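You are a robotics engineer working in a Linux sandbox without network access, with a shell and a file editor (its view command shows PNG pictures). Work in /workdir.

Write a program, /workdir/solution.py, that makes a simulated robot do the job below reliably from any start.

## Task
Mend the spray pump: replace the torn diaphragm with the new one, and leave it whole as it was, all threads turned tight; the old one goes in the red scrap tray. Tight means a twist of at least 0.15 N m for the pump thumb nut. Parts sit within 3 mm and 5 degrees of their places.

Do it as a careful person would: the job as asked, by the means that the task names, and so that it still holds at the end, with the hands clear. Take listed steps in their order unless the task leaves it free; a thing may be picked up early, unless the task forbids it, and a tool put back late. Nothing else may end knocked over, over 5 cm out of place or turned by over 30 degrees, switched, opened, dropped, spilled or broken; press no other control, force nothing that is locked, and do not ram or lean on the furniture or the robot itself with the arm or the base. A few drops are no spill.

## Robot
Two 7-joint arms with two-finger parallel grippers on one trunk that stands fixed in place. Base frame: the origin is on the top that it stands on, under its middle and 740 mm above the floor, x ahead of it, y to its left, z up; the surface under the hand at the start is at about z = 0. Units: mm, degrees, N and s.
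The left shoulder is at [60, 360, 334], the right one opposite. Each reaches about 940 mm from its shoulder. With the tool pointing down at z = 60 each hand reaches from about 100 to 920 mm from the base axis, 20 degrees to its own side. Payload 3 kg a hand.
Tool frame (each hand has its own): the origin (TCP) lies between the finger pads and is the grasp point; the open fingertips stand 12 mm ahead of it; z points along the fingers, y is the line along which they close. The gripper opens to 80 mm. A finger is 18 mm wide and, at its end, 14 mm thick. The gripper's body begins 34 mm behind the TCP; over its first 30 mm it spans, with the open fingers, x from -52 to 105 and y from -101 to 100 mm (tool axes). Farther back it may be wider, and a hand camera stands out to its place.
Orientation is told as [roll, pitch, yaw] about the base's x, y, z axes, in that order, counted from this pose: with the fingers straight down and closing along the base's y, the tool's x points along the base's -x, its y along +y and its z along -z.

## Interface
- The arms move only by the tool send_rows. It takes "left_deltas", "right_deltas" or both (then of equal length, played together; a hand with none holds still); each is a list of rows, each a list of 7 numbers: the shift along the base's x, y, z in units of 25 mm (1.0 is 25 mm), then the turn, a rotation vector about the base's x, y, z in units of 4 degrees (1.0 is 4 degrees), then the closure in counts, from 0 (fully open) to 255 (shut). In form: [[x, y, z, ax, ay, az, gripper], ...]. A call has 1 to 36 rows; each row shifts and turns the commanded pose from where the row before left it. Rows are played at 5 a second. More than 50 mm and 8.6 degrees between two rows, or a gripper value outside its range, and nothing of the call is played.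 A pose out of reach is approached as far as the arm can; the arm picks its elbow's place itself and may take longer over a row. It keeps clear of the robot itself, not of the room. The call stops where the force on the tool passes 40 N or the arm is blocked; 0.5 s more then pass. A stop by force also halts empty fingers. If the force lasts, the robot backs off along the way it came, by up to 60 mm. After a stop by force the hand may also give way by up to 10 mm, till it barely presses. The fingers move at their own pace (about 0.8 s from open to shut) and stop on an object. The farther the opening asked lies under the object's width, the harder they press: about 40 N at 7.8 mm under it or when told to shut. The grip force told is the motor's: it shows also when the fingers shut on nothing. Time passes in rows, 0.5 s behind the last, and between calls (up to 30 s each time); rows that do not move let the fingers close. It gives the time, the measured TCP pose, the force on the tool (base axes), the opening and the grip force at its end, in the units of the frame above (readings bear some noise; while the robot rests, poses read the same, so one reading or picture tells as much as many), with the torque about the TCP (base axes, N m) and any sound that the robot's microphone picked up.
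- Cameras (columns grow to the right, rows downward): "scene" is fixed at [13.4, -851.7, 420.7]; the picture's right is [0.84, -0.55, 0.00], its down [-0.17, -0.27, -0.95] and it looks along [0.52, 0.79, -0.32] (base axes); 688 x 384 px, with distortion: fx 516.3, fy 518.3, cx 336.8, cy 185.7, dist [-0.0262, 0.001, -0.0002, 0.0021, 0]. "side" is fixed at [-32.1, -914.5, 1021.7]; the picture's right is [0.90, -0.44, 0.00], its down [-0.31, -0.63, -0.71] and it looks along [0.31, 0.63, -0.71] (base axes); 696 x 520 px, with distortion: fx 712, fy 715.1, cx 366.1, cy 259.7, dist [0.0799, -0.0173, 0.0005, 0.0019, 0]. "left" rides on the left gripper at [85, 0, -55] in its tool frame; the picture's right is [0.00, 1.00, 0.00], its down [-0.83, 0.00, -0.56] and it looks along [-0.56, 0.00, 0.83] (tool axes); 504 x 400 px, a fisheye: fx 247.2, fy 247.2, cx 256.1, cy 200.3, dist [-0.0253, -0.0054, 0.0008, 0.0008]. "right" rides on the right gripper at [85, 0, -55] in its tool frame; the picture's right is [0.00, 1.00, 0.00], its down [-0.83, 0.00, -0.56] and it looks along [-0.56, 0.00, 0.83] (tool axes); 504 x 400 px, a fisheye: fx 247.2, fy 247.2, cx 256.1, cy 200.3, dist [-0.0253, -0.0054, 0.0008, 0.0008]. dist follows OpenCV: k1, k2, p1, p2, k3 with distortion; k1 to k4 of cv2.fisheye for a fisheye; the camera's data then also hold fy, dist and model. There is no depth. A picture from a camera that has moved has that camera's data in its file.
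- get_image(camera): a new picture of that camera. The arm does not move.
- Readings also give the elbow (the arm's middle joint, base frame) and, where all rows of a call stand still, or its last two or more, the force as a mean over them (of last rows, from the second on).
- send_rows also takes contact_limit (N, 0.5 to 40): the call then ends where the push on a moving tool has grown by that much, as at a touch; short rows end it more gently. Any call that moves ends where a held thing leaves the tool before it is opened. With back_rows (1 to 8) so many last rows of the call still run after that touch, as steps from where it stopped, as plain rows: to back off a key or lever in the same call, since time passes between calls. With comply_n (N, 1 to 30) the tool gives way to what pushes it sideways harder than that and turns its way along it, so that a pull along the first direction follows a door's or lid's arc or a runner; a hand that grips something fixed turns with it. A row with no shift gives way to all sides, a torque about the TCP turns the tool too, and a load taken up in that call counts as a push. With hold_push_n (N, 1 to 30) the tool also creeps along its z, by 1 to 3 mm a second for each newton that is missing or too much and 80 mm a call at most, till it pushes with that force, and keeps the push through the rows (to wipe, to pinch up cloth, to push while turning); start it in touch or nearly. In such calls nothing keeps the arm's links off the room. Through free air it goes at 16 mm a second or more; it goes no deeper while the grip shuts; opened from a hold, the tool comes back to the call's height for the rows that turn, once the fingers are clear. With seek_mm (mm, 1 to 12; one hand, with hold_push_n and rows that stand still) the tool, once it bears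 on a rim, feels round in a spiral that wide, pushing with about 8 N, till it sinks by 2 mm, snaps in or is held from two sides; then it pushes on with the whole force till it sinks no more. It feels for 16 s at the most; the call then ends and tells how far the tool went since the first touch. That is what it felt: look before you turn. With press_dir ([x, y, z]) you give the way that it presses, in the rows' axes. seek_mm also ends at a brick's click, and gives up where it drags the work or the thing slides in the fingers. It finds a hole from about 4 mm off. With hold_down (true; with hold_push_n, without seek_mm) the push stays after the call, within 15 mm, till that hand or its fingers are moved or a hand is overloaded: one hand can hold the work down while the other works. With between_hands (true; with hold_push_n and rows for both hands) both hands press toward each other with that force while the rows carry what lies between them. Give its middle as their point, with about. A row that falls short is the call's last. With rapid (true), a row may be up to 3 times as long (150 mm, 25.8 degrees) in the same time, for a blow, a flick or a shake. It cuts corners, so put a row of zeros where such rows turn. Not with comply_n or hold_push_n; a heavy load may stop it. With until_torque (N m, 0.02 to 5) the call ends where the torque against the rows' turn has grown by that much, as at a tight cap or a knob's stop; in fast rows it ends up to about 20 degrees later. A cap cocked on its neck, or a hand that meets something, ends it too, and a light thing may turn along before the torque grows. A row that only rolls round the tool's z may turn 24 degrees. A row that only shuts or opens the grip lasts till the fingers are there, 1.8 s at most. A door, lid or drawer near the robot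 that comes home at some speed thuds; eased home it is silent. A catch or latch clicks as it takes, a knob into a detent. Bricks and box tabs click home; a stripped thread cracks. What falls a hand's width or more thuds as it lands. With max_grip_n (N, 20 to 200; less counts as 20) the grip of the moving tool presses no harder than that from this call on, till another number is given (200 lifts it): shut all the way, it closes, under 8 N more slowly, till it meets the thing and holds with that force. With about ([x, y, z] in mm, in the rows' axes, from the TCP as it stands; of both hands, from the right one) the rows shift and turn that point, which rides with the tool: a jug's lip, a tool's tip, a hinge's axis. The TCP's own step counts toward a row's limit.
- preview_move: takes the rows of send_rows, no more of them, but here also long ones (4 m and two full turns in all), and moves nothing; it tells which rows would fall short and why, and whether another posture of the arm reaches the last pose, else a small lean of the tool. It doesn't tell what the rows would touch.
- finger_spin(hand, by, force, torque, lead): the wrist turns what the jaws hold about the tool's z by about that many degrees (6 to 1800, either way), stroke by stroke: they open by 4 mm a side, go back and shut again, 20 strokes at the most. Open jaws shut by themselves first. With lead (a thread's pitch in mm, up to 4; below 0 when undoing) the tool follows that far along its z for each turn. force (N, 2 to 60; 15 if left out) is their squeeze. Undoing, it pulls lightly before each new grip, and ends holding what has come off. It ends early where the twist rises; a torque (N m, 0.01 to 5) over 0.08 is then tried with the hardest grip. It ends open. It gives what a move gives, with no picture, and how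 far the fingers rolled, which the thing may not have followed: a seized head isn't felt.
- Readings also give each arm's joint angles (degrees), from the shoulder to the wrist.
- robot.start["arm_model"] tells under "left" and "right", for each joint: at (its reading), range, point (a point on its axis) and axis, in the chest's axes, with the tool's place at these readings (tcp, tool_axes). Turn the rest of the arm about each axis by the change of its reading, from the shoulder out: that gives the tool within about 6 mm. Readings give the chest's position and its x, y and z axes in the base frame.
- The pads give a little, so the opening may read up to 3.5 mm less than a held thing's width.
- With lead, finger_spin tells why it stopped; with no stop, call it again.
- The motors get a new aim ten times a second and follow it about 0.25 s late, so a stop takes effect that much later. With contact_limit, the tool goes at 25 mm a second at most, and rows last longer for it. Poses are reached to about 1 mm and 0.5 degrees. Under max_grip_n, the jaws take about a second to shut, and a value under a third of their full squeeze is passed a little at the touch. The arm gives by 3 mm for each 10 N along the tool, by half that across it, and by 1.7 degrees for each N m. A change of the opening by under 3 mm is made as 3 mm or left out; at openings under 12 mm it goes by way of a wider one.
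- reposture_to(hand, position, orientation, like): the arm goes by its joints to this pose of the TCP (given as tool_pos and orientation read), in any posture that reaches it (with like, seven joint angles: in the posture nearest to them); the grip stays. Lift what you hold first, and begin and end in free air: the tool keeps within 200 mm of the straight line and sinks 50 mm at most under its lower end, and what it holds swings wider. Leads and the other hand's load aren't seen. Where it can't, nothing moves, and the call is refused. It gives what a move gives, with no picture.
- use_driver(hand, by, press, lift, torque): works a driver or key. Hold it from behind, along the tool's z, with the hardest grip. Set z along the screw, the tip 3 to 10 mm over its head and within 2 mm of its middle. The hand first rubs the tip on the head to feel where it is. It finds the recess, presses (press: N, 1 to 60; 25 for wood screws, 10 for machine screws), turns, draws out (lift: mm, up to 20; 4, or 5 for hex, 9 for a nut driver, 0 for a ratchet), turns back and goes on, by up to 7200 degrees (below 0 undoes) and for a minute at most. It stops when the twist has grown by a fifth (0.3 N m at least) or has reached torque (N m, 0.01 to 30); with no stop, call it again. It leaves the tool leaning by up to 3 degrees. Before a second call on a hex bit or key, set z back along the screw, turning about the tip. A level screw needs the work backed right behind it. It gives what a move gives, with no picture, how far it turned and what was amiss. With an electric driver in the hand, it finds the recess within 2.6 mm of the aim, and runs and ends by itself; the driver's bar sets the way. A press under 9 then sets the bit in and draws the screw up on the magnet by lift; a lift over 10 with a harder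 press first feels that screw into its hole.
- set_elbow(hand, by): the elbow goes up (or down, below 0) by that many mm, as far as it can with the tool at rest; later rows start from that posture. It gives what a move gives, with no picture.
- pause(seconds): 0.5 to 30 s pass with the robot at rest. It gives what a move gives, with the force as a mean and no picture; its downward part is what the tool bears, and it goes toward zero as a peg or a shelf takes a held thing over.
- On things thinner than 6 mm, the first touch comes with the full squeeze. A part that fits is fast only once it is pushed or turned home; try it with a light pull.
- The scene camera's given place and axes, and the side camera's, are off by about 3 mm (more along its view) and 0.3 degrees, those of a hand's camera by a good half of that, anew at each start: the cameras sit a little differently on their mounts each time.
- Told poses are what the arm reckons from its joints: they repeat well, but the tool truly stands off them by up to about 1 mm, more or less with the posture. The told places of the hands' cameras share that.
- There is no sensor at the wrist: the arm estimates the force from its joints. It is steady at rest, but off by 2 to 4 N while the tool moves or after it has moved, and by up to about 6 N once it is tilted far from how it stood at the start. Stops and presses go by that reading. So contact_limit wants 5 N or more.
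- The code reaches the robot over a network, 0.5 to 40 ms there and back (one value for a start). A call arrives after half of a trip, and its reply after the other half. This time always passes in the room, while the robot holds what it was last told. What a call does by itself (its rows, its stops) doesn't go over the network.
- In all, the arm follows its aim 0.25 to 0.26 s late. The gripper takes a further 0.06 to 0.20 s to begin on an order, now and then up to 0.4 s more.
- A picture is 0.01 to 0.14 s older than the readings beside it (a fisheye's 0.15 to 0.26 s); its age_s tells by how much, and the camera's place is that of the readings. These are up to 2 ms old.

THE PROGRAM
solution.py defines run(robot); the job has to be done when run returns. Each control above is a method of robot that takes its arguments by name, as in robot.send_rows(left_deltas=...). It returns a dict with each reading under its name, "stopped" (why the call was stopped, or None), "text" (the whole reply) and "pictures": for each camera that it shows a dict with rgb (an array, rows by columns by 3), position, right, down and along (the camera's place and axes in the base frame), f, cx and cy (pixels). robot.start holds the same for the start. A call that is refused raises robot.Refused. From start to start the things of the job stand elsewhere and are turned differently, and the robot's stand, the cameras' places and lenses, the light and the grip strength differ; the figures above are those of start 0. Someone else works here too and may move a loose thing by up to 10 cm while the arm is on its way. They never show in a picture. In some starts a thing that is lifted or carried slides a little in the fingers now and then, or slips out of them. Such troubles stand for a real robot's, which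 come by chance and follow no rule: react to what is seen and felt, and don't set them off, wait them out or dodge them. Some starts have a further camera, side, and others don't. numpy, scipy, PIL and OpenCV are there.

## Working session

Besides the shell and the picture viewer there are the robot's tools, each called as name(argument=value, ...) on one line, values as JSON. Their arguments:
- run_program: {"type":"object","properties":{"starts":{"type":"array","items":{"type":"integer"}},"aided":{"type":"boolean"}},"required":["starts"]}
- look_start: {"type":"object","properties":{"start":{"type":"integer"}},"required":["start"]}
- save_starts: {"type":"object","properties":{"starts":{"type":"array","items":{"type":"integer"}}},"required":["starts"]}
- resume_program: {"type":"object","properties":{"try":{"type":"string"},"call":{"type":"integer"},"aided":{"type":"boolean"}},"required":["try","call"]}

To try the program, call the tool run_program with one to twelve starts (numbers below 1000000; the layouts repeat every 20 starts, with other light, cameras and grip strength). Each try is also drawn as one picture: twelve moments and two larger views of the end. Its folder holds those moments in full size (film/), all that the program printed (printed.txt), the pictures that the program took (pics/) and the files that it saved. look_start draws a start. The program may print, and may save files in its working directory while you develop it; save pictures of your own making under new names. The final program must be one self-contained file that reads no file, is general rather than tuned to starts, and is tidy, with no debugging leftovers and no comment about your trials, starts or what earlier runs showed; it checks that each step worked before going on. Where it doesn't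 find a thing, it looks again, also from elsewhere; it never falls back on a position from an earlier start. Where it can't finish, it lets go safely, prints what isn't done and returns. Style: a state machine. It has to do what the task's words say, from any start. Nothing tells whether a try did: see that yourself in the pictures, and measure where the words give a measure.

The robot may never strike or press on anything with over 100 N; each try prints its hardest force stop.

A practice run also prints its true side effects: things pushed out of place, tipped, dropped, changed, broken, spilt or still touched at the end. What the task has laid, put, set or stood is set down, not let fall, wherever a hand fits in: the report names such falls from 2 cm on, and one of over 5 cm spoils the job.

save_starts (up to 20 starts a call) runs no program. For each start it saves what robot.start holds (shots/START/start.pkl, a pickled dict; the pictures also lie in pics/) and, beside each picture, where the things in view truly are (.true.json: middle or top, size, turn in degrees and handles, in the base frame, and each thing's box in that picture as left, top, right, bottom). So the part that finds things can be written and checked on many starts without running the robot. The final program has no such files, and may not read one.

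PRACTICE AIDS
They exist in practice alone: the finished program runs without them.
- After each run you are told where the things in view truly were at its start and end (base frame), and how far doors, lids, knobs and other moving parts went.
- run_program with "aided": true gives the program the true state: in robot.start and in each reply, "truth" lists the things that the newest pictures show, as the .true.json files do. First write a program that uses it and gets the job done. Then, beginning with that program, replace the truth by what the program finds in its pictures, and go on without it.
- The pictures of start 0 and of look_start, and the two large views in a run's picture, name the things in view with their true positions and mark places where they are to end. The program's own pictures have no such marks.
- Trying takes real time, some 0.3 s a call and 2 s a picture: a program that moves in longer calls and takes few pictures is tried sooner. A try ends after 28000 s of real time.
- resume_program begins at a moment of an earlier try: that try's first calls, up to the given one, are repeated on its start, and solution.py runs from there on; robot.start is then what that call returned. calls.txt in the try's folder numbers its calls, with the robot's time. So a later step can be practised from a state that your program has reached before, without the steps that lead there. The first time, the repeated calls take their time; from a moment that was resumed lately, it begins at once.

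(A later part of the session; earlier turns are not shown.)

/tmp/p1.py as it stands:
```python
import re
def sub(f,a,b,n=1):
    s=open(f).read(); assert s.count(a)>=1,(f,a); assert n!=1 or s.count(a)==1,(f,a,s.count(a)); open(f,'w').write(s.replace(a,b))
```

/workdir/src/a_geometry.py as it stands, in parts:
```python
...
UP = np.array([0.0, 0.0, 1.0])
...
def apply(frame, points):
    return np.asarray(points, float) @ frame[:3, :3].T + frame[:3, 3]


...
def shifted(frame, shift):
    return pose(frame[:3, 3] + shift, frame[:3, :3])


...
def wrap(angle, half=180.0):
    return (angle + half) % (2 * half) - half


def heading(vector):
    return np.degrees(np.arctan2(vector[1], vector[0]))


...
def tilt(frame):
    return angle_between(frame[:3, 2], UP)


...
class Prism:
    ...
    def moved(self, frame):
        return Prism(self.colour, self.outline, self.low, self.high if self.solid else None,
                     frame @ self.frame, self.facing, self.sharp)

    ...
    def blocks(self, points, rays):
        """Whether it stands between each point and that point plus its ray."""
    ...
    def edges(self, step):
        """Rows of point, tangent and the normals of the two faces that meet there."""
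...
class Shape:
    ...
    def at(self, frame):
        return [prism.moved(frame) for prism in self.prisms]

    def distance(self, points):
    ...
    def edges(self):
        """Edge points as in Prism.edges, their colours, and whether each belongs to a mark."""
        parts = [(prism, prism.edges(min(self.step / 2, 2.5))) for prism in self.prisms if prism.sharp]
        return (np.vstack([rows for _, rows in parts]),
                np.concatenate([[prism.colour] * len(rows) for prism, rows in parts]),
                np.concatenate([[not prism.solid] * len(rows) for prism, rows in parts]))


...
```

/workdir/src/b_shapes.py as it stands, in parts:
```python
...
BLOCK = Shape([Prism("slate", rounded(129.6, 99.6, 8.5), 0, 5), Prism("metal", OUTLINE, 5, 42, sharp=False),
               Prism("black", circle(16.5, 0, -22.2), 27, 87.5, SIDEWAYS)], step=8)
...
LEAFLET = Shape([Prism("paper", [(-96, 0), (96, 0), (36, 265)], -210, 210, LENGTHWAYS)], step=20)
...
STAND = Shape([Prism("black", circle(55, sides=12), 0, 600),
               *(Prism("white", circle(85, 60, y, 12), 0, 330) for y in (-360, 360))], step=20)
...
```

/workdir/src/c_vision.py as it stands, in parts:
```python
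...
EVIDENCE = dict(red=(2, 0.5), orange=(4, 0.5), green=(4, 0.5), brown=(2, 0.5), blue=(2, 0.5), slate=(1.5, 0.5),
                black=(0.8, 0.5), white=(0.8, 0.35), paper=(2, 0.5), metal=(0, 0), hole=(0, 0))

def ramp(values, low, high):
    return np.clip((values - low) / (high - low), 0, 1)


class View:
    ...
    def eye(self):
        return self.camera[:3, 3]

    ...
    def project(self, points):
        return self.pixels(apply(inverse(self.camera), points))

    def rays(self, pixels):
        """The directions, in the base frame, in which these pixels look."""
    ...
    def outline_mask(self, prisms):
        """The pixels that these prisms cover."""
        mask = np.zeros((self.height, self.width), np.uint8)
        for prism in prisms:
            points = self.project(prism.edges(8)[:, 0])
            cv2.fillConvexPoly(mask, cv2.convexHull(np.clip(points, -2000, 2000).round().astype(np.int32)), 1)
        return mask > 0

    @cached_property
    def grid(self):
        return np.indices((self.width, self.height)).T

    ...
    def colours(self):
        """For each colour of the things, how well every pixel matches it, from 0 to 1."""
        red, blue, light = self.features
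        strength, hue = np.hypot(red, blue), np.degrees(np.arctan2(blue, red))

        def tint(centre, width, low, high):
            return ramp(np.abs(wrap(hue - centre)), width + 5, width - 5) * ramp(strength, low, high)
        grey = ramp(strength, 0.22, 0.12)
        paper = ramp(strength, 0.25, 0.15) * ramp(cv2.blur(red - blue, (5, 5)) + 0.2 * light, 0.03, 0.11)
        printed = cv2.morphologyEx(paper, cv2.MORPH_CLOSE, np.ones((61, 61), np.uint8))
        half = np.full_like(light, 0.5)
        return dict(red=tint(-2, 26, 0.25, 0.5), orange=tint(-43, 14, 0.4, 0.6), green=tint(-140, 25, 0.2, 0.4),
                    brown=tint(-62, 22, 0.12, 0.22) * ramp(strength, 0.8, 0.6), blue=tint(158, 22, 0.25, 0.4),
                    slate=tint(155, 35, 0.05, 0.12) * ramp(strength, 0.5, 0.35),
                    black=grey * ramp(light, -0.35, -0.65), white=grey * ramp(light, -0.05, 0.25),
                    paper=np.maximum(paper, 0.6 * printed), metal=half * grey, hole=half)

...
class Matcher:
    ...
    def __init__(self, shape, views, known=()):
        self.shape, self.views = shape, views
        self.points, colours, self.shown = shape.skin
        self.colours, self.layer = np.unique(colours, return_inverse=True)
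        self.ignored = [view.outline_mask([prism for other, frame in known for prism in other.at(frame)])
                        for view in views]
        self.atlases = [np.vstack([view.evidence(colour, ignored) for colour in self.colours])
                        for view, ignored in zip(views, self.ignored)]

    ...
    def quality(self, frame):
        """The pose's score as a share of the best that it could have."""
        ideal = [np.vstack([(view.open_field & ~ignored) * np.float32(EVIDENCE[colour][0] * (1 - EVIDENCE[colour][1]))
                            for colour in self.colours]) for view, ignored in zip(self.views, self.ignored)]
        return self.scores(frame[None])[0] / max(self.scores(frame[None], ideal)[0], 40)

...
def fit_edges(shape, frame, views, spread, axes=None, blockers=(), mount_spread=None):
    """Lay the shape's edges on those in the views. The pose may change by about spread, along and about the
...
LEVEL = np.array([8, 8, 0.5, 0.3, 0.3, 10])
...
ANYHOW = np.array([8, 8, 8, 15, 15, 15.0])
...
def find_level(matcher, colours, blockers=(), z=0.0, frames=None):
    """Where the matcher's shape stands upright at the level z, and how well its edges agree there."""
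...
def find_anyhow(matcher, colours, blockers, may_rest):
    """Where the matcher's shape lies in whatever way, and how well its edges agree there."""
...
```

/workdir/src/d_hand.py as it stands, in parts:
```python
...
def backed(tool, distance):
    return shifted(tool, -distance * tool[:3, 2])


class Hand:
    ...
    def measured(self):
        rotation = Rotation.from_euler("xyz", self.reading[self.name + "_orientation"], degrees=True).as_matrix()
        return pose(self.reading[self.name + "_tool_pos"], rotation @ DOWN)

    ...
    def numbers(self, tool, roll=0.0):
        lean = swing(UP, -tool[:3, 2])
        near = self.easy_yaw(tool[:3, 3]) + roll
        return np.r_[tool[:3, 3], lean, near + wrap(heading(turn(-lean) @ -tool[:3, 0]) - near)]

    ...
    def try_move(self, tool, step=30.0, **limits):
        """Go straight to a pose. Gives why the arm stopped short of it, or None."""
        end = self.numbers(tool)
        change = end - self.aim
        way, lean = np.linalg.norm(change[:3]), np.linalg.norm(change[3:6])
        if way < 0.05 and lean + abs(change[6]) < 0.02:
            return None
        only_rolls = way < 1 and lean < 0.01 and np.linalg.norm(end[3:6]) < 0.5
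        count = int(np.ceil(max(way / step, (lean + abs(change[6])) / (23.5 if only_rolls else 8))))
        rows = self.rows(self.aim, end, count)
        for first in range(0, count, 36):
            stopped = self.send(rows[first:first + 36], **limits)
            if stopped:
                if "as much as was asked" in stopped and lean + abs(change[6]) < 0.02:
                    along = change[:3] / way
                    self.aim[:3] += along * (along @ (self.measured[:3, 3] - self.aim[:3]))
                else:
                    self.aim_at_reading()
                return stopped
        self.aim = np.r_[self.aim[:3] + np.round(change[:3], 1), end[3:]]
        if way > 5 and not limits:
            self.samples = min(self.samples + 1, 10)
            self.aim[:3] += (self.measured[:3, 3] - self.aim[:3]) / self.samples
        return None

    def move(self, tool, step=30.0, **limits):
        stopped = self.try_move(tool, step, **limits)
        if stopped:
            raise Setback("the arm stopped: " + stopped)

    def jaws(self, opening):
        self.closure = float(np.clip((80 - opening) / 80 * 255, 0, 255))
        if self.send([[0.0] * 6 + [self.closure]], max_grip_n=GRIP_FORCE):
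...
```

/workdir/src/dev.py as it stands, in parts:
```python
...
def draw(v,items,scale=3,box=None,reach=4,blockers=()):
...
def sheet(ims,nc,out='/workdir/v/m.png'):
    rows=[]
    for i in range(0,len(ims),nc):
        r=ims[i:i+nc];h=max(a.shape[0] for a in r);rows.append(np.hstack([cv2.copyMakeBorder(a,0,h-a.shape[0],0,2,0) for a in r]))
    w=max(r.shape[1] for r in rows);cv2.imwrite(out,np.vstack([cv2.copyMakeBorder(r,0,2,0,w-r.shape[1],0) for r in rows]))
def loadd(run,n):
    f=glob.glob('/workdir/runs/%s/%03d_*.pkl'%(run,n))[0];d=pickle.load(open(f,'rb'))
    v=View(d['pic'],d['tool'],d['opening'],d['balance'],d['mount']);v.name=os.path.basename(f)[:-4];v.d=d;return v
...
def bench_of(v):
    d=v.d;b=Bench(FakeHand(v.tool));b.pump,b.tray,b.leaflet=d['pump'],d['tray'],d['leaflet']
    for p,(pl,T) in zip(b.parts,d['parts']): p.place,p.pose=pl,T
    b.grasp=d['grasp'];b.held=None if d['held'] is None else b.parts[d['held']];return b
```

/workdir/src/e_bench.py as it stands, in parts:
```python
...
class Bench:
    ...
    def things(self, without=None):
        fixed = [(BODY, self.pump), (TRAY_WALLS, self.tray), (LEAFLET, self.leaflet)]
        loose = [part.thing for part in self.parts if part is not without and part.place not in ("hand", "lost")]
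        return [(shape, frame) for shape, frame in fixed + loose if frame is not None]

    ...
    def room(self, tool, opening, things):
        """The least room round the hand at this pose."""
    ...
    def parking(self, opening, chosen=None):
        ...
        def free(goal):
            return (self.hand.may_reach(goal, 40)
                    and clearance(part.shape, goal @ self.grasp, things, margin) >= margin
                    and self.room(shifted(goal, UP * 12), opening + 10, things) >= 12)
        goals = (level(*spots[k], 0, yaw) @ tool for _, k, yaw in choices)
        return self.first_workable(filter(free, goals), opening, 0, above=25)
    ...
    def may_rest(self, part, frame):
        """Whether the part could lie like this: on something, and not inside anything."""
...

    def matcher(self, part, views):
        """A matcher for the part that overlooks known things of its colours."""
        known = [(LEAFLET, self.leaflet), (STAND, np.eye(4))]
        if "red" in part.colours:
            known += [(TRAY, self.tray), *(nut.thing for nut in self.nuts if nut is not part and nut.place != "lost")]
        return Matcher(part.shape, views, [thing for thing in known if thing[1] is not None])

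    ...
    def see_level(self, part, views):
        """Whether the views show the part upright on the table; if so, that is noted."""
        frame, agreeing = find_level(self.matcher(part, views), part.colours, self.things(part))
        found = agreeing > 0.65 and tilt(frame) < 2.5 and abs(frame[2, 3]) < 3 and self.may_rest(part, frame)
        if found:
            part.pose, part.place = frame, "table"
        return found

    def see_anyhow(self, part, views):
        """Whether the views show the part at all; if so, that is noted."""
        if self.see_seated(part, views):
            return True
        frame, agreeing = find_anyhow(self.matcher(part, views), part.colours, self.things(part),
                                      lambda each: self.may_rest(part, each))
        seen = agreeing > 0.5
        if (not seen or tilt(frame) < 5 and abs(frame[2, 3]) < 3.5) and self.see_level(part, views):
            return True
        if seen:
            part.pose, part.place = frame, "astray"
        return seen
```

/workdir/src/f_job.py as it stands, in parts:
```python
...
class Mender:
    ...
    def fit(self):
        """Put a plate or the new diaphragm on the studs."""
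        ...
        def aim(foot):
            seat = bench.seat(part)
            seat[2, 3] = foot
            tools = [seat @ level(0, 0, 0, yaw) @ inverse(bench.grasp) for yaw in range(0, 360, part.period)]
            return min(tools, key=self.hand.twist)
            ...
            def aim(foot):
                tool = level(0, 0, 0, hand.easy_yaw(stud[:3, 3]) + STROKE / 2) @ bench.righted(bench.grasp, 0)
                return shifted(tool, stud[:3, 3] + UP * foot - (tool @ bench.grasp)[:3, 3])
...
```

View /workdir/v/m.png

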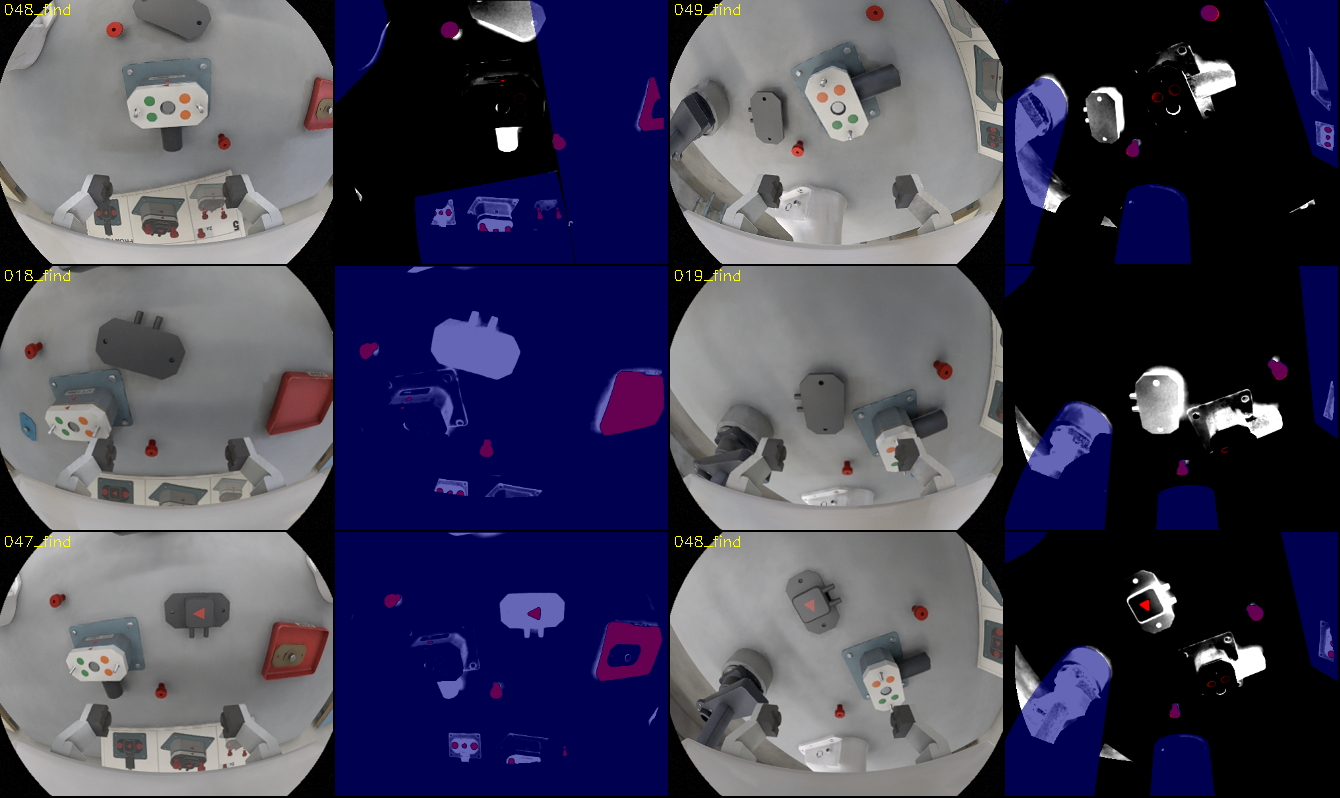

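```bash
cd /workdir/src; sed -n '/see_anyhow pump head True ag 0.21/,/== fit valve/p' ../runs/023_start7/log.txt | cut -c1-170 | grep -v "see_seated pump head False\|touch 20\|touch 18 F" | head -75; cat > t9.py <<'EOF'
from dev import *
import sys
run='023_start7'
for n in list(range(300,372,3)):
    try: v=loadd(run,n)
    except: break
    fr,ag=fit_edges(LEAFLET,v.d['leaflet'],[v],LEVEL)
    print(n,'%.2f'%ag,fr[:2,3],end=' | ')
EOF
python3 t9.py
```

```text
 2041.4   #335 see_anyhow pump head True ag 0.21 astray [153.3  -3.9  20.4] yaw -112.8 tilt 179.4
 2041.4   !! truth [([147.0, -1.0, 10.0], -113.0, 180)] | seen [147.4  -1.4  10.4] astray
 2041.4 == set_aside pump head astray
 2041.4   any_grip (array([ 164.4,   22.4,   20.2,  -27.5,   11.9,    0. , -112.8]), 54, 'slant', 75)
 2051.0   #336 see_unmoved pump head True ag 0.91 astray [153.   -4.4  20.1] yaw -112.8 tilt 179.9
 2051.0   any_grip (array([ 164.1,   21.9,   19.6,  -27.7,   11.6,    0. , -112.8]), 54, 'slant', 75)
 2056.2   touch 9 False [164.   21.9  19.5] short 0.1 F [-1.6, -0.5, -0.3]
 2060.2   #337 grasp True ag 0.69 [-22.6   2.5  12. ] up [28.4 -2.1 49.7] yaw -5.8 op 54.6
 2060.2   parking [170.   71.6  72.7  -6.5  74.9   0.    0.7]
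 2069.4   #338 grasp True ag 0.94 [-23.8   1.1  13.1] up [28.2 -1.7 49.8] yaw -2.4 op 54.0
 2069.4   parking [186.8  70.4  73.9   5.2  75.3  -0.   -7.5]
 2072.7   #339 grasp True ag 0.97 [-23.9   1.   13.1] up [28.2 -1.7 49.8] yaw -2.0 op 54.0
 2072.7   parking [201.9  85.1  74.1   6.8  75.1  -0.   -8.6]
 2077.0   touch 6 True [202.   85.5  74.3] short 4.3 F [-1.9, 2.3, 0.3]
 2081.1 == find pump head lost
 2094.4   #342 see_level pump head True ag 0.96 table [186.8  78.2   0.7] yaw 177.7 tilt 0.1
 2094.4   #342 see_anyhow pump head True ag 0.96 table [186.8  78.2   0.7] yaw 177.7 tilt 0.1
 2094.4   !! truth [([186.0, 72.0, 10.0], 178.0, 0)] | seen [186.6  71.8  10.7] table
 2094.4 == set_aside valve plate pump
 2104.1   #343 see_seated valve plate True ag 1.00 pump [-0.3 -0.1  0.3  0.  -0.3 -0. ]
 2108.7   touch 9 False [230.4 -99.8  59. ] short 0.8 F [1.6, -1.1, -0.8]
 2113.3   #344 grasp True ag 0.96 [-0.1  0.1 13.8] up [  0.1  -0.1 -57.3] yaw -4.4 op 54.7
 2113.3   parking [ 350.  -205.1   13.8    0.1    0.    -0.   -94.6]
 2119.0   #345 grasp True ag 0.96 [-0.2  0.1 13.8] up [  0.1   0.  -57.3] yaw -4.3 op 54.7
 2119.0   parking [ 350.  -205.1   13.8    0.1   -0.     0.   -94.6]
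 2123.3   touch 6 True [ 350.9 -205.8   14.1] short 4.5 F [1.0, 1.0, 0.3]
 2128.4   #346 see_unmoved valve plate True ag 0.96 table [ 349.7 -205.2    0.1] yaw -96.0 tilt 0.1
 2128.4 == discard torn diaphragm pump
 2133.7   #347 see_seated torn diaphragm True ag 0.90 pump [ 1.   0.2 -0.2  0.2 -0.2  0. ]
 2138.4   touch 9 False [ 230.4 -100.2   59. ] short 0.6 F [0.3, 0.0, 0.1]
 2142.7   #348 grasp True ag 0.85 [-1.   0.1 16.8] up [  0.5  -0.5 -57.3] yaw -5.1 op 14.4
 2142.7   tray_spot [258.2 282.   31.2   6.9  17.2  -0.  -95.2]
 2150.7   #349 tray [250.4 280.1   0. ] yaw 89.9 tilt 0.0 ag 0.78
 2150.7   tray_spot [269.4 279.   32.    7.5  17.1  -0.  -95.3]
 2153.4   #350 grasp True ag 0.88 [-0.7 -0.1 16.5] up [  0.3  -0.  -57.3] yaw -5.1 op 14.4
 2153.4   tray_spot [269.2 278.7  31.7   7.3  16.6  -0.  -95.3]
 2158.9   touch 6 False [268.8 279.   29. ] short 1.4 F [-2.0, 2.2, 4.7]
 2164.4   #351 see_unmoved torn diaphragm True ag 0.98 tray [263.  278.7   3.3] yaw -93.4 tilt 0.2
 2164.4 == fit new diaphragm table
 2172.3   #352 see_unmoved new diaphragm True ag 0.99 table [ 295.4 -321.3    0.1] yaw -39.2 tilt 0.1
 2177.0   touch 9 False [ 295.9 -321.1   17.2] short 0.8 F [1.1, 0.4, -0.8]
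 2178.0   #353 see_unmoved new diaphragm True ag 0.88 table [ 295.5 -321.4    0.1] yaw -39.3 tilt 0.2
 2181.6   #354 grasp True ag 0.87 [-0.1  0.  17. ] up [  0.3  -0.2 -57.3] yaw -4.9 op 14.4
 2187.9   #355 grasp True ag 0.81 [-0.1  0.1 17.1] up [  0.3  -0.2 -57.3] yaw -5.0 op 14.4
 2190.4   touch 6 True [ 230.  -100.2   89.9] short 33.3 F [1.0, 0.9, 1.5]
 2191.4   touch 25 False [ 230.2 -100.4   96.4] short 0.4 F [1.0, -0.2, 1.3]
 2192.4   #356 grasp True ag 0.82 [-0.2  0.1 17.1] up [  0.6  -0.2 -57.3] yaw -5.1 op 14.4
 2195.0   touch 6 True [ 230.2 -100.2   89.8] short 33.2 F [0.6, 0.3, 1.8]
 2195.9   touch 25 False [ 229.7 -100.7   96.6] short 0.8 F [1.3, 0.2, -1.5]
 2196.9   #357 grasp True ag 0.83 [-0.2  0.1 17.1] up [  0.6  -0.3 -57.3] yaw -5.2 op 14.3
 2199.5   touch 6 True [ 231.1 -100.4   90. ] short 33.4 F [0.0, 0.1, 0.7]
 2200.4   touch 25 False [ 231.1 -100.4   96.1] short 0.2 F [0.3, 0.3, -1.3]
 2202.2   #358 grasp True ag 0.84 [-0.3  0.1 17.1] up [  1.1  -0.2 -57.3] yaw -5.2 op 14.3
 2205.0   touch 6 True [ 229.3 -100.5   89.9] short 33.3 F [1.6, 0.6, -0.4]
 2205.9   touch 25 False [ 229.  -100.3   96. ] short 0.2 F [1.4, 0.1, -2.0]
 2207.7   #359 grasp True ag 0.84 [-0.4  0.1 17.1] up [  1.6  -0.1 -57.3] yaw -5.4 op 14.1
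 2210.2   touch 6 True [229.9 -99.2  89.9] short 33.3 F [-1.0, 0.5, 0.5]
 2211.1   touch 25 False [230.  -99.4  95.8] short 0.4 F [-0.3, -0.3, -2.0]
 2212.9   #360 grasp True ag 0.86 [-0.5  0.1 17.1] up [  2.2   0.  -57.3] yaw -5.6 op 14.3
 2215.5   touch 6 True [ 229.1 -102.4   89.8] short 33.2 F [1.2, 0.8, -0.4]
 2216.5   touch 25 False [ 229.8 -101.9   96.6] short 0.6 F [0.2, 0.5, -1.0]
 2216.5 !! SETBACK it does not go onto the studs
 2216.5 == regroup new diaphragm hand
 2218.6   parking [ 244.9 -265.4   17.1    2.2   -0.3    0.   -95.8]
 2223.6   #361 grasp True ag 0.86 [-0.6  0.1 17.1] up [  2.7  -0.  -57.2] yaw -5.8 op 14.1
 2223.6   parking [ 244.9 -265.5   17.1    2.7   -0.2    0.   -96. ]
 2227.9   touch 6 True [ 245.1 -265.7   17.2] short 4.1 F [0.2, 1.2, 1.0]
 2233.0   #362 see_unmoved new diaphragm True ag 0.97 table [ 245.  -265.7    0.1] yaw -94.9 tilt 0.1
 2233.0 == fit new diaphragm table
 2235.6   #363 see_unmoved new diaphragm True ag 0.97 table [ 245.1 -265.6    0.1] yaw -94.7 tilt 0.1
 2240.2   touch 9 False [ 244.5 -265.7   16.2] short 0.7 F [-0.6, -0.6, 0.8]
 2241.2   #364 see_unmoved new diaphragm True ag 0.93 table [ 244.8 -265.2   -0. ] yaw -94.9 tilt 0.2
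 2245.0   #365 grasp True ag 0.85 [ 0.2 -0.  16.4] up [  0.5  -0.3 -57.3] yaw -4.9 op 14.4
 2250.5   #366 grasp True ag 0.84 [ 0.2  0.1 16.4] up [  0.4  -0.3 -57.3] yaw -4.8 op 14.4
 2253.0   touch 6 True [ 230.2 -100.5   89.2] short 33.3 F [-2.0, 2.2, 0.2]
300 0.92 [545.8    2.21] | 303 0.86 [542.42   2.61] | 306 0.99 [553.9   -4.07] | 309 0.92 [546.46   2.26] | 312 0.89 [542.22   3.12] | 315 0.96 [555.28   3.7 ] | 318 0.93 [546.41   2.78] | 321 0.88 [542.11   2.25] | 324 0.98 [552.73  -3.78] | 327 0.94 [546.08   2.66] | 330 0.86 [541.78   2.69] | 333 0.98 [553.8   -4.97] | 336 0.00 [546.14   4.08] | 339 0.00 [546.14   4.08] | 342 0.00 [546.14   4.08] | 345 0.69 [557.5   -2.96] | 348 1.00 [560.17  -5.33] | 351 0.00 [546.14   4.08] | 354 0.70 [547.19   4.36] | 357 1.00 [559.28  -5.14] | 360 1.00 [559.48  -4.68] | 363 0.00 [546.14   4.08] | 366 1.00 [559.68  -5.01] | 369 1.00 [559.61  -5.03] | 
```

```bash
cd /workdir/src; cat > /tmp/e6.py <<'EOF'
exec(open('/tmp/p1.py').read())
sub('c_vision.py','''        mask = np.zeros((self.height, self.width), np.uint8)
        for prism in prisms:
            points = self.project(prism.edges(8)[:, 0])
            cv2.fillConvexPoly(mask, cv2.convexHull(np.clip(points, -2000, 2000).round().astype(np.int32)), 1)
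        return mask > 0
''','''        rays = 2000 * self.rays(self.grid[1::3, 1::3])
        mask = np.zeros(rays.shape[:2], bool)
        for prism in prisms:
            mask |= prism.blocks(self.eye, rays)
        mask = cv2.resize(mask.astype(np.uint8), (self.width, self.height), interpolation=cv2.INTER_NEAREST)
        return cv2.dilate(mask, np.ones((3, 3))) > 0
''')
sub('c_vision.py','''        self.ignored = [view.outline_mask([prism for other, frame in known for prism in other.at(frame)])
                        for view in views]
''','''        self.ignored = [view.outline_mask([prism for other, frame in known for prism in other.at(frame)])
                        for view in views]
''')
sub('a_geometry.py','''        return [prism.moved(frame) for prism in self.prisms]
''','''        return [prism.moved(frame) for prism in self.prisms]
''')
sub('c_vision.py','black=grey * ramp(light, -0.35, -0.65)','black=grey * ramp(light, -0.15, -0.55)')
sub('c_vision.py','black=(0.8, 0.5)','black=(0.8, 0.4)')
sub('e_bench.py','''    def matcher(self, part, views):
        """A matcher for the part that overlooks known things of its colours."""
        known = [(LEAFLET, self.leaflet), (STAND, np.eye(4))]
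''','''    def matcher(self, part, views, off_pump=False):
        """A matcher for the part that overlooks known things of its colours, and the pump if told to."""
        known = [(LEAFLET, self.leaflet), (STAND, np.eye(4)), (BLOCK, self.pump if off_pump else None)]
''')
sub('e_bench.py','''        frame, agreeing = find_level(self.matcher(part, views), part.colours, self.things(part))
''','''        frame, agreeing = find_level(self.matcher(part, views, True), part.colours, self.things(part))
''')
sub('e_bench.py','''        frame, agreeing = find_anyhow(self.matcher(part, views), part.colours, self.things(part),
                                      lambda each: self.may_rest(part, each))
''','''        fits = [find_anyhow(self.matcher(part, views, off_pump), part.colours, self.things(part),
                            lambda each: self.may_rest(part, each)) for off_pump in {False, part is self.head}]
        frame, agreeing = max(fits, key=lambda fit: fit[1])
''')
# retreat room
sub('e_bench.py','''                    and self.room(shifted(goal, UP * 12), opening + 10, things) >= 12)
''','''                    and all(self.room(each, opening + 10, things) >= 12
                            for each in (shifted(goal, UP * 12), backed(goal, 85))))
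''')
# rotation feedback
sub('d_hand.py','''        if way > 5 and not limits:
            self.samples = min(self.samples + 1, 10)
            self.aim[:3] += (self.measured[:3, 3] - self.aim[:3]) / self.samples
        return None
''','''        if way > 5 and not limits:
            self.correct_aim()
        return None

    def correct_aim(self):
        """Rows are relative, so the aim held here drifts from the robot's own: draw it toward the readings."""
        error = self.numbers(self.measured) - self.aim
        error[6] = wrap(error[6])
        astray = np.linalg.norm(error[:3]) > 2 or np.linalg.norm(error[3:]) > 1.2
        self.samples = 1 if astray else min(self.samples + 1, 10)
        self.aim += error / self.samples
''')
EOF
python3 /tmp/e6.py; grep -n "only_rolls" -B3 -A3 d_hand.py | head -30; cat > t6.py <<'EOF'
import sys,time
from dev import *
run=sys.argv[1];k=int(sys.argv[2]);vs=[loadd(run,int(n)) for n in sys.argv[3:]]
b=bench_of(vs[-1]);p=b.parts[k];p.place='lost'
t=time.time();r=b.see_anyhow(p,vs);fr=p.pose
print(p.name,r,p.place,'t %.1f'%(time.time()-t),'ag %.2f'%fit_edges(p.shape,fr,vs,ANYHOW/10,blockers=b.things(p))[1],'q %.2f'%b.matcher(p,vs).quality(fr),apply(fr,p.shape.middle),'%.0f %.0f'%(heading(fr[:3,0]),tilt(fr)))
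if r and os.environ.get('D'): sheet([draw(v,[(p.shape,fr)],3,blockers=b.things(p)) for v in vs],3)
EOF
for a in "023_start18 2 48 49 50" "023_start18 2 51 52 53 54 55 56" "023_start18 2 57 58 59" "023_start7 2 18 19 20" "023_start7 2 21 22 23 24 25 26" "023_start7 2 27 28 29" "023_start9 2 47 48 49" "023_start9 2 50 51 52 53 54 55" "023_start9 2 56 57 58" "015_start1 3 24 25 26"; do python3 t6.py $a; done
```

```text
102-        way, lean = np.linalg.norm(change[:3]), np.linalg.norm(change[3:6])
103-        if way < 0.05 and lean + abs(change[6]) < 0.02:
104-            return None
105:        only_rolls = way < 1 and lean < 0.01 and np.linalg.norm(end[3:6]) < 0.5
106:        count = int(np.ceil(max(way / step, (lean + abs(change[6])) / (23.5 if only_rolls else 8))))
107-        rows = self.rows(self.aim, end, count)
108-        for first in range(0, count, 36):
109-            stopped = self.send(rows[first:first + 36], **limits)
pump head False lost t 7.0 ag 0.14 q -0.56 [236.98 -99.61  93.29] -90 0
pump head False lost t 12.4 ag 0.21 q -0.62 [236.98 -99.61  93.29] -90 0
pump head True astray t 5.8 ag 0.92 q 0.82 [104.37 -81.39  10.8 ] -121 179
pump head True astray t 4.6 ag 0.90 q 0.88 [147.31  -1.3   10.68] -113 179
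pump head True astray t 10.6 ag 0.65 q 0.71 [159.43  -6.34  10.47] 66 178
pump head True astray t 4.5 ag 0.89 q 0.71 [147.63  -1.23  11.02] -113 179
pump head True table t 5.8 ag 0.97 q 0.70 [182.94  56.53  10.77] -90 0
pump head True table t 13.1 ag 0.89 q 0.72 [183.47  56.64  10.41] -90 0
pump head True table t 6.7 ag 0.96 q 0.74 [182.86  56.57  10.78] -90 0
valve plate True astray t 1.8 ag 0.98 q 0.60 [311.66 -95.2   57.54] -119 8
```

```bash
cd /workdir/src; wc -l *.py; cat build.sh; cat a_geometry.py b_shapes.py
```

```text
   261 a_geometry.py
    64 b_shapes.py
   350 c_vision.py
   151 d_hand.py
    40 dev.py
    63 dims.py
   338 e_bench.py
   490 f_job.py
     4 show.py
    11 t1.py
    17 t2.py
    23 t3.py
     9 t4.py
    34 t5.py
     7 t6.py
    11 t7.py
     4 t8.py
     8 t9.py
    67 z_hooks.py
    31 zz_shapes_param.py
  1983 total
#!/bin/bash
# build.sh [final | extra hook files]
cd /workdir/src
if [ "$1" = final ]; then cat [a-y]_*.py > ../solution.py; else cat [a-y]_*.py z_hooks.py "$@" > ../solution.py; fi
python3 -c "import ast;ast.parse(open('/workdir/solution.py').read())" && wc -l ../solution.py
"""Mend the spray pump: take it apart, swap the diaphragm, put it together and tighten its nuts.

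Units are mm, degrees, N and s. A pose is a 4 x 4 matrix in the base frame. A part's own frame has
its origin under its middle, x along the pump's arrow and z up.
"""
import re
from functools import cache, cached_property
from itertools import islice

import cv2
import numpy as np
from scipy.spatial.transform import Rotation

UP = np.array([0.0, 0.0, 1.0])


# ---------------------------------------------------------------------------- poses

def turn(rotvec):
    return Rotation.from_rotvec(rotvec, degrees=True).as_matrix()


def pose(place=(0, 0, 0), rotation=np.eye(3)):
    result = np.eye(4)
    result[:3, :3], result[:3, 3] = rotation, place
    return result


def level(x, y, z=0.0, yaw=0.0):
    return pose((x, y, z), turn(UP * yaw))


def apply(frame, points):
    return np.asarray(points, float) @ frame[:3, :3].T + frame[:3, 3]


def inverse(frame):
    return pose(-frame[:3, :3].T @ frame[:3, 3], frame[:3, :3].T)


def shifted(frame, shift):
    return pose(frame[:3, 3] + shift, frame[:3, :3])


def nudged(frame, six, pivot=(0, 0, 0)):
    """The pose shifted by six[:3] and turned by six[3:] about pivot, all in its own axes."""
    rotation = turn(six[3:])
    return frame @ pose(six[:3] + pivot - rotation @ pivot, rotation)


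def unit(vectors):
    return vectors / np.maximum(np.linalg.norm(vectors, axis=-1, keepdims=True), 1e-9)


def wrap(angle, half=180.0):
    return (angle + half) % (2 * half) - half


def heading(vector):
    return np.degrees(np.arctan2(vector[1], vector[0]))


def angle_between(a, b):
    return np.degrees(np.arctan2(np.linalg.norm(np.cross(a, b)), np.dot(a, b)))


def tilt(frame):
    return angle_between(frame[:3, 2], UP)


def swing(start, end):
    """The rotation vector of the shortest turn from one direction to another."""
    return unit(np.cross(start, end)) * angle_between(start, end)


def gap(a, b):
    """The distance between two poses as seen from above."""
    return np.linalg.norm(a[:2, 3] - b[:2, 3])


# ---------------------------------------------------------------------------- shapes

def circle(radius, x=0.0, y=0.0, sides=20):
    angles = np.arange(sides) * 2 * np.pi / sides
    return np.c_[x + radius * np.cos(angles), y + radius * np.sin(angles)]


def rectangle(x0, x1, y0, y1):
    return np.array([[x0, y0], [x1, y0], [x1, y1], [x0, y1]], float)


def rounded(length, width, radius, steps=4):
    """A rectangle with round corners; with one step they are cut straight."""
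    corners = []
    for k, (sx, sy) in enumerate(((1, 1), (-1, 1), (-1, -1), (1, -1))):
        angles = (k + np.arange(steps + 1) / steps) * np.pi / 2
        corners.append(np.c_[sx * (length / 2 - radius) + radius * np.cos(angles),
                             sy * (width / 2 - radius) + radius * np.sin(angles)])
    return np.vstack(corners)


class Prism:
    """A convex outline raised from low to high. Without height it is a mark on a face that looks up (or down)."""

    def __init__(self, colour, outline, low, high=None, frame=np.eye(4), facing=1, sharp=True):
        self.colour, self.outline, self.frame = colour, np.asarray(outline, float), frame
        self.low, self.high = low, low if high is None else high
        self.solid, self.facing, self.sharp = high is not None, facing, sharp
        sides = np.roll(self.outline, -1, 0) - self.outline
        self.lengths = np.linalg.norm(sides, axis=1)
        self.along = np.c_[unit(sides), np.zeros(len(sides))]
        self.outward = np.cross(self.along, UP)
        self.offsets = (self.outward[:, :2] * self.outline).sum(1)

    def moved(self, frame):
        return Prism(self.colour, self.outline, self.low, self.high if self.solid else None,
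                     frame @ self.frame, self.facing, self.sharp)

    @cached_property
    def planes(self):
        normals = np.vstack([self.outward, UP, -UP]) @ self.frame[:3, :3].T
        return normals, np.r_[self.offsets, self.high, -self.low] + normals @ self.frame[:3, 3]

    def corners(self):
        return apply(self.frame, [(x, y, z) for x, y in self.outline for z in (self.low, self.high)])

    def distance(self, points):
        normals, offsets = self.planes
        return (points @ normals.T - offsets).max(-1)

    def blocks(self, points, rays):
        """Whether it stands between each point and that point plus its ray."""
        normals, offsets = self.planes
        room, rate = offsets - 0.15 - points @ normals.T, rays @ normals.T
        reach = room / np.where(np.abs(rate) < 1e-9, 1e-9, rate)
        enter = np.where(rate <= -1e-9, reach, 0).max(-1)
        leave = np.where(rate > -1e-9, reach, 1).min(-1)
        return np.maximum(enter, 0) < np.minimum(leave, 1)

    def rim(self, step):
        """Evenly spaced points of the outline, and the side that each lies on."""
        ends = np.cumsum(self.lengths)
        count = max(12, round(ends[-1] / step))
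        way = (np.arange(count) + 0.5) * ends[-1] / count
        side = np.searchsorted(ends, way)
        return self.outline[side] + self.along[side, :2] * (way - ends[side] + self.lengths[side])[:, None], side

    def levels(self, step):
        count = max(1, round((self.high - self.low) / step))
        return self.low + (np.arange(count) + 0.5) * (self.high - self.low) / count

    def skin(self, step):
        """Rows of point, normal and area that cover its faces."""
        low, high = self.outline.min(0), self.outline.max(0)
        counts = np.maximum(3, np.round((high - low) / step)).astype(int)
        cell = (high - low) / counts
        grid = low + (np.indices(counts).reshape(2, -1).T + 0.5) * cell
        grid = grid[(grid @ self.outward[:, :2].T <= self.offsets).all(1)]
        faces = ((self.high, 1), (self.low, -1)) if self.solid else ((self.low, self.facing),)
        rows = [(*xy, z, 0, 0, way, cell.prod()) for z, way in faces for xy in grid]
        if self.solid:
            points, side = self.rim(step)
            levels = self.levels(step)
            area = self.lengths.sum() * (self.high - self.low) / len(points) / len(levels)
            rows += [(*xy, z, *self.outward[k], area) for z in levels for xy, k in zip(points, side)]
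        rows = np.array(rows)
        return np.c_[apply(self.frame, rows[:, :3]), rows[:, 3:6] @ self.frame[:3, :3].T, rows[:, 6]]

    def edges(self, step):
        """Rows of point, tangent and the normals of the two faces that meet there."""
        points, side = self.rim(step)
        faces = ((self.high, 1), (self.low, -1)) if self.solid else ((self.low, self.facing),)
        rows = [((*xy, z), self.along[k], UP * way, self.outward[k])
                for z, way in faces for xy, k in zip(points, side)]
        if self.solid:
            rows += [((*xy, z), UP, self.outward[k - 1], self.outward[k])
                     for z in self.levels(step) for k, xy in enumerate(self.outline)]
        rows = np.array(rows) @ self.frame[:3, :3].T
        rows[:, 0] += self.frame[:3, 3]
        return rows


def directions(count):
    """Directions spread evenly over the sphere."""
    z = 1 - (2 * np.arange(count) + 1) / count
    angles = np.arange(count) * np.pi * (3 - np.sqrt(5))
    return np.c_[np.sqrt(1 - z * z) * np.cos(angles), np.sqrt(1 - z * z) * np.sin(angles), z]


SIGHTS = directions(150)


class Shape:
    """A thing made of prisms; step is the spacing of the points that stand for its faces."""

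    def __init__(self, prisms, step=6.0):
        self.prisms, self.step = list(prisms), step
        self.solids = [prism for prism in self.prisms if prism.solid]
        self.corners = np.vstack([prism.corners() for prism in self.solids])
        self.low, self.high = self.corners.min(0), self.corners.max(0)
        self.middle = (self.low + self.high) / 2
        self.radius = np.linalg.norm(self.corners - self.middle, axis=1).max()

    def at(self, frame):
        return [prism.moved(frame) for prism in self.prisms]

    def distance(self, points):
        return np.min([prism.distance(points) for prism in self.solids], 0)

    def hides(self, points, rays):
        return np.any([prism.blocks(points, rays) for prism in self.solids], 0)

    def lowest(self, frame):
        return apply(frame, self.corners)[:, 2].min()

    @cached_property
    def wire(self):
        """Points along the edges of its solids."""
        return np.vstack([self.corners, *(prism.edges(self.step)[:, 0] for prism in self.solids)])

    @cached_property
    def skin(self):
        """Surface points, their colours, and the area that each shows toward every one of SIGHTS."""
        marks = [prism for prism in self.prisms if not prism.solid]
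        rows, colours = [], []
        for prism in self.prisms:
            own = prism.skin(self.step)
            keep = self.distance(own[:, :3] + 0.3 * own[:, 3:6]) > 0
            for mark in marks if prism.solid else ():
                keep &= mark.distance(own[:, :3]) > 0.01
            rows.append(own[keep])
            colours += [prism.colour] * keep.sum()
        rows = np.vstack(rows)
        points = rows[:, :3]
        shown = np.maximum(SIGHTS @ rows[:, 3:6].T, 0) * rows[:, 6]
        for areas, sight in zip(shown, SIGHTS):
            areas[self.hides(points, np.broadcast_to(sight * 1000, points.shape))] = 0
        return points, np.array(colours), shown.astype(np.float32)

    @cached_property
    def edges(self):
        """Edge points as in Prism.edges, their colours, and whether each belongs to a mark."""
        parts = [(prism, prism.edges(min(self.step / 2, 2.5))) for prism in self.prisms if prism.sharp]
        return (np.vstack([rows for _, rows in parts]),
                np.concatenate([[prism.colour] * len(rows) for prism, rows in parts]),
                np.concatenate([[not prism.solid] * len(rows) for prism, rows in parts]))


def clearance(shape, frame, things, enough=50.0):
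    """The least room between a shape and some (shape, pose) pairs; more than enough is not told."""
    least = enough
    for other, place in things:
        relative = inverse(place) @ frame
        if np.linalg.norm(apply(relative, shape.middle) - other.middle) < shape.radius + other.radius + least:
            for solids, points in ((other, apply(relative, shape.wire)), (shape, apply(inverse(relative), other.wire))):
                near = np.maximum(solids.low - points, points - solids.high).max(1) < max(least, 0)
                if near.any():
                    least = min(least, solids.distance(points[near]).min())
            if least <= -5:
                break
    return least


# ---------------------------------------------------------------------------- the things of the job

STUDS = (-38.0, 38.0)
STUD_TOP = 73.0
OUTLINE = rounded(98, 54, 13.1, 1)
SIDEWAYS = pose(rotation=turn((-90, 0, 0)))
LENGTHWAYS = pose(rotation=np.array([[0, 0, 1], [1, 0, 0], [0, 1, 0]]))


def bores(radius, places, top):
    return [Prism("hole", circle(radius, x), z, facing=way) for x in places for z, way in ((top, 1), (0, -1))]


def diaphragm(colour):
    return Shape([Prism(colour, OUTLINE, 0, 3), Prism("metal", circle(7.3), 3, 13), *bores(3.1, STUDS, 3)])


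NEW, TORN = diaphragm("blue"), diaphragm("brown")
NUT = Shape([Prism("red", circle(6.2), 0, 17.5), Prism("red", circle(10.75, sides=24), 17.5, 27),
             *bores(2.6, [0], 27)], step=3)
VALVE = Shape([Prism("white", OUTLINE, 0, 12), *bores(3.1, STUDS, 12), *bores(9.4, [0], 12),
               *(Prism(colour, circle(6.7, x, y), 12) for colour, x in (("orange", -21), ("green", 21))
                 for y in (-11, 11))])
HEAD = Shape([Prism("black", OUTLINE, 0, 6), Prism("black", rounded(45, 48, 7), 6, 20, sharp=False),
              Prism("red", [(-6.2, -8.3), (10.4, 0), (-6.2, 8.3)], 20), *bores(3.1, STUDS, 6),
              *(Prism("black", circle(3.7, x, -13, 12), 20, 39.8, SIDEWAYS) for x in (-11, 11))])
BLOCK = Shape([Prism("slate", rounded(129.6, 99.6, 8.5), 0, 5), Prism("metal", OUTLINE, 5, 42, sharp=False),
               Prism("black", circle(16.5, 0, -22.2), 27, 87.5, SIDEWAYS)], step=8)
BODY = Shape([*BLOCK.prisms, *(Prism("metal", circle(2.5, x, 0, 8), 42, STUD_TOP, sharp=False) for x in STUDS),
              *(Prism("metal", circle(5, x, y, 6), 5, 9, sharp=False) for x in (-54, 54) for y in (-39, 39))], step=8)
TRAY = Shape([Prism("red", rounded(170, 120, 12), 0, 22)], step=12)
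TRAY_FLOOR = 4.0
TRAY_WALLS = Shape([Prism("red", rectangle(-85, 85, -60, 60), 0, TRAY_FLOOR),
                    *(Prism("red", rectangle(x, x + 7, -60, 60), 0, 22) for x in (-85, 78)),
                    *(Prism("red", rectangle(-85, 85, y, y + 7), 0, 22) for y in (-60, 53))], step=8)
LEAFLET = Shape([Prism("paper", [(-96, 0), (96, 0), (36, 265)], -210, 210, LENGTHWAYS)], step=20)
PUMP = Shape([*BODY.prisms, *VALVE.at(level(0, 0, 45)), *HEAD.at(level(0, 0, 57)),
              *(prism for x in STUDS for prism in NUT.at(level(x, 0, 63)))], step=7)


# ---------------------------------------------------------------------------- the robot's own shapes

DOWN = np.diag([-1.0, 1.0, -1.0])
FINGERTIP = 12.5
STAND = Shape([Prism("black", circle(55, sides=12), 0, 600),
               *(Prism("white", circle(85, 60, y, 12), 0, 330) for y in (-360, 360))], step=20)
KNUCKLE = Shape([Prism("white", circle(66, sides=12), -62, 62)], step=20)
PALM = Shape([Prism("white", rectangle(-24, 24, -102, 102), -106, -34),
              Prism("black", rectangle(20, 108, -20, 20), -100, -46),
              Prism("black", rectangle(-53, -20, -18, 18), -86, -42),
              Prism("white", circle(92, sides=12), -147, -106),
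              Prism("white", circle(48, sides=12), -270, -147)], step=12)


@cache
def fingers(opening):
    """Both fingers at an opening in whole millimetres, in the tool frame."""
    pad = [(0, -5), (15, -5), (14, FINGERTIP), (0, FINGERTIP)]
    link = [(7, -5), (11, -35), (28, -35), (27, -20), (15, -5)]
    frames = [pose((0, side * opening / 2, 0), np.array([[0, side, 0], [0, 0, 1], [side, 0, 0]]).T) for side in (1, -1)]
    return Shape([Prism("black", outline, -half, half, frame)
                  for frame in frames for outline, half in ((pad, 9), (link, 10.5))], step=3)
```

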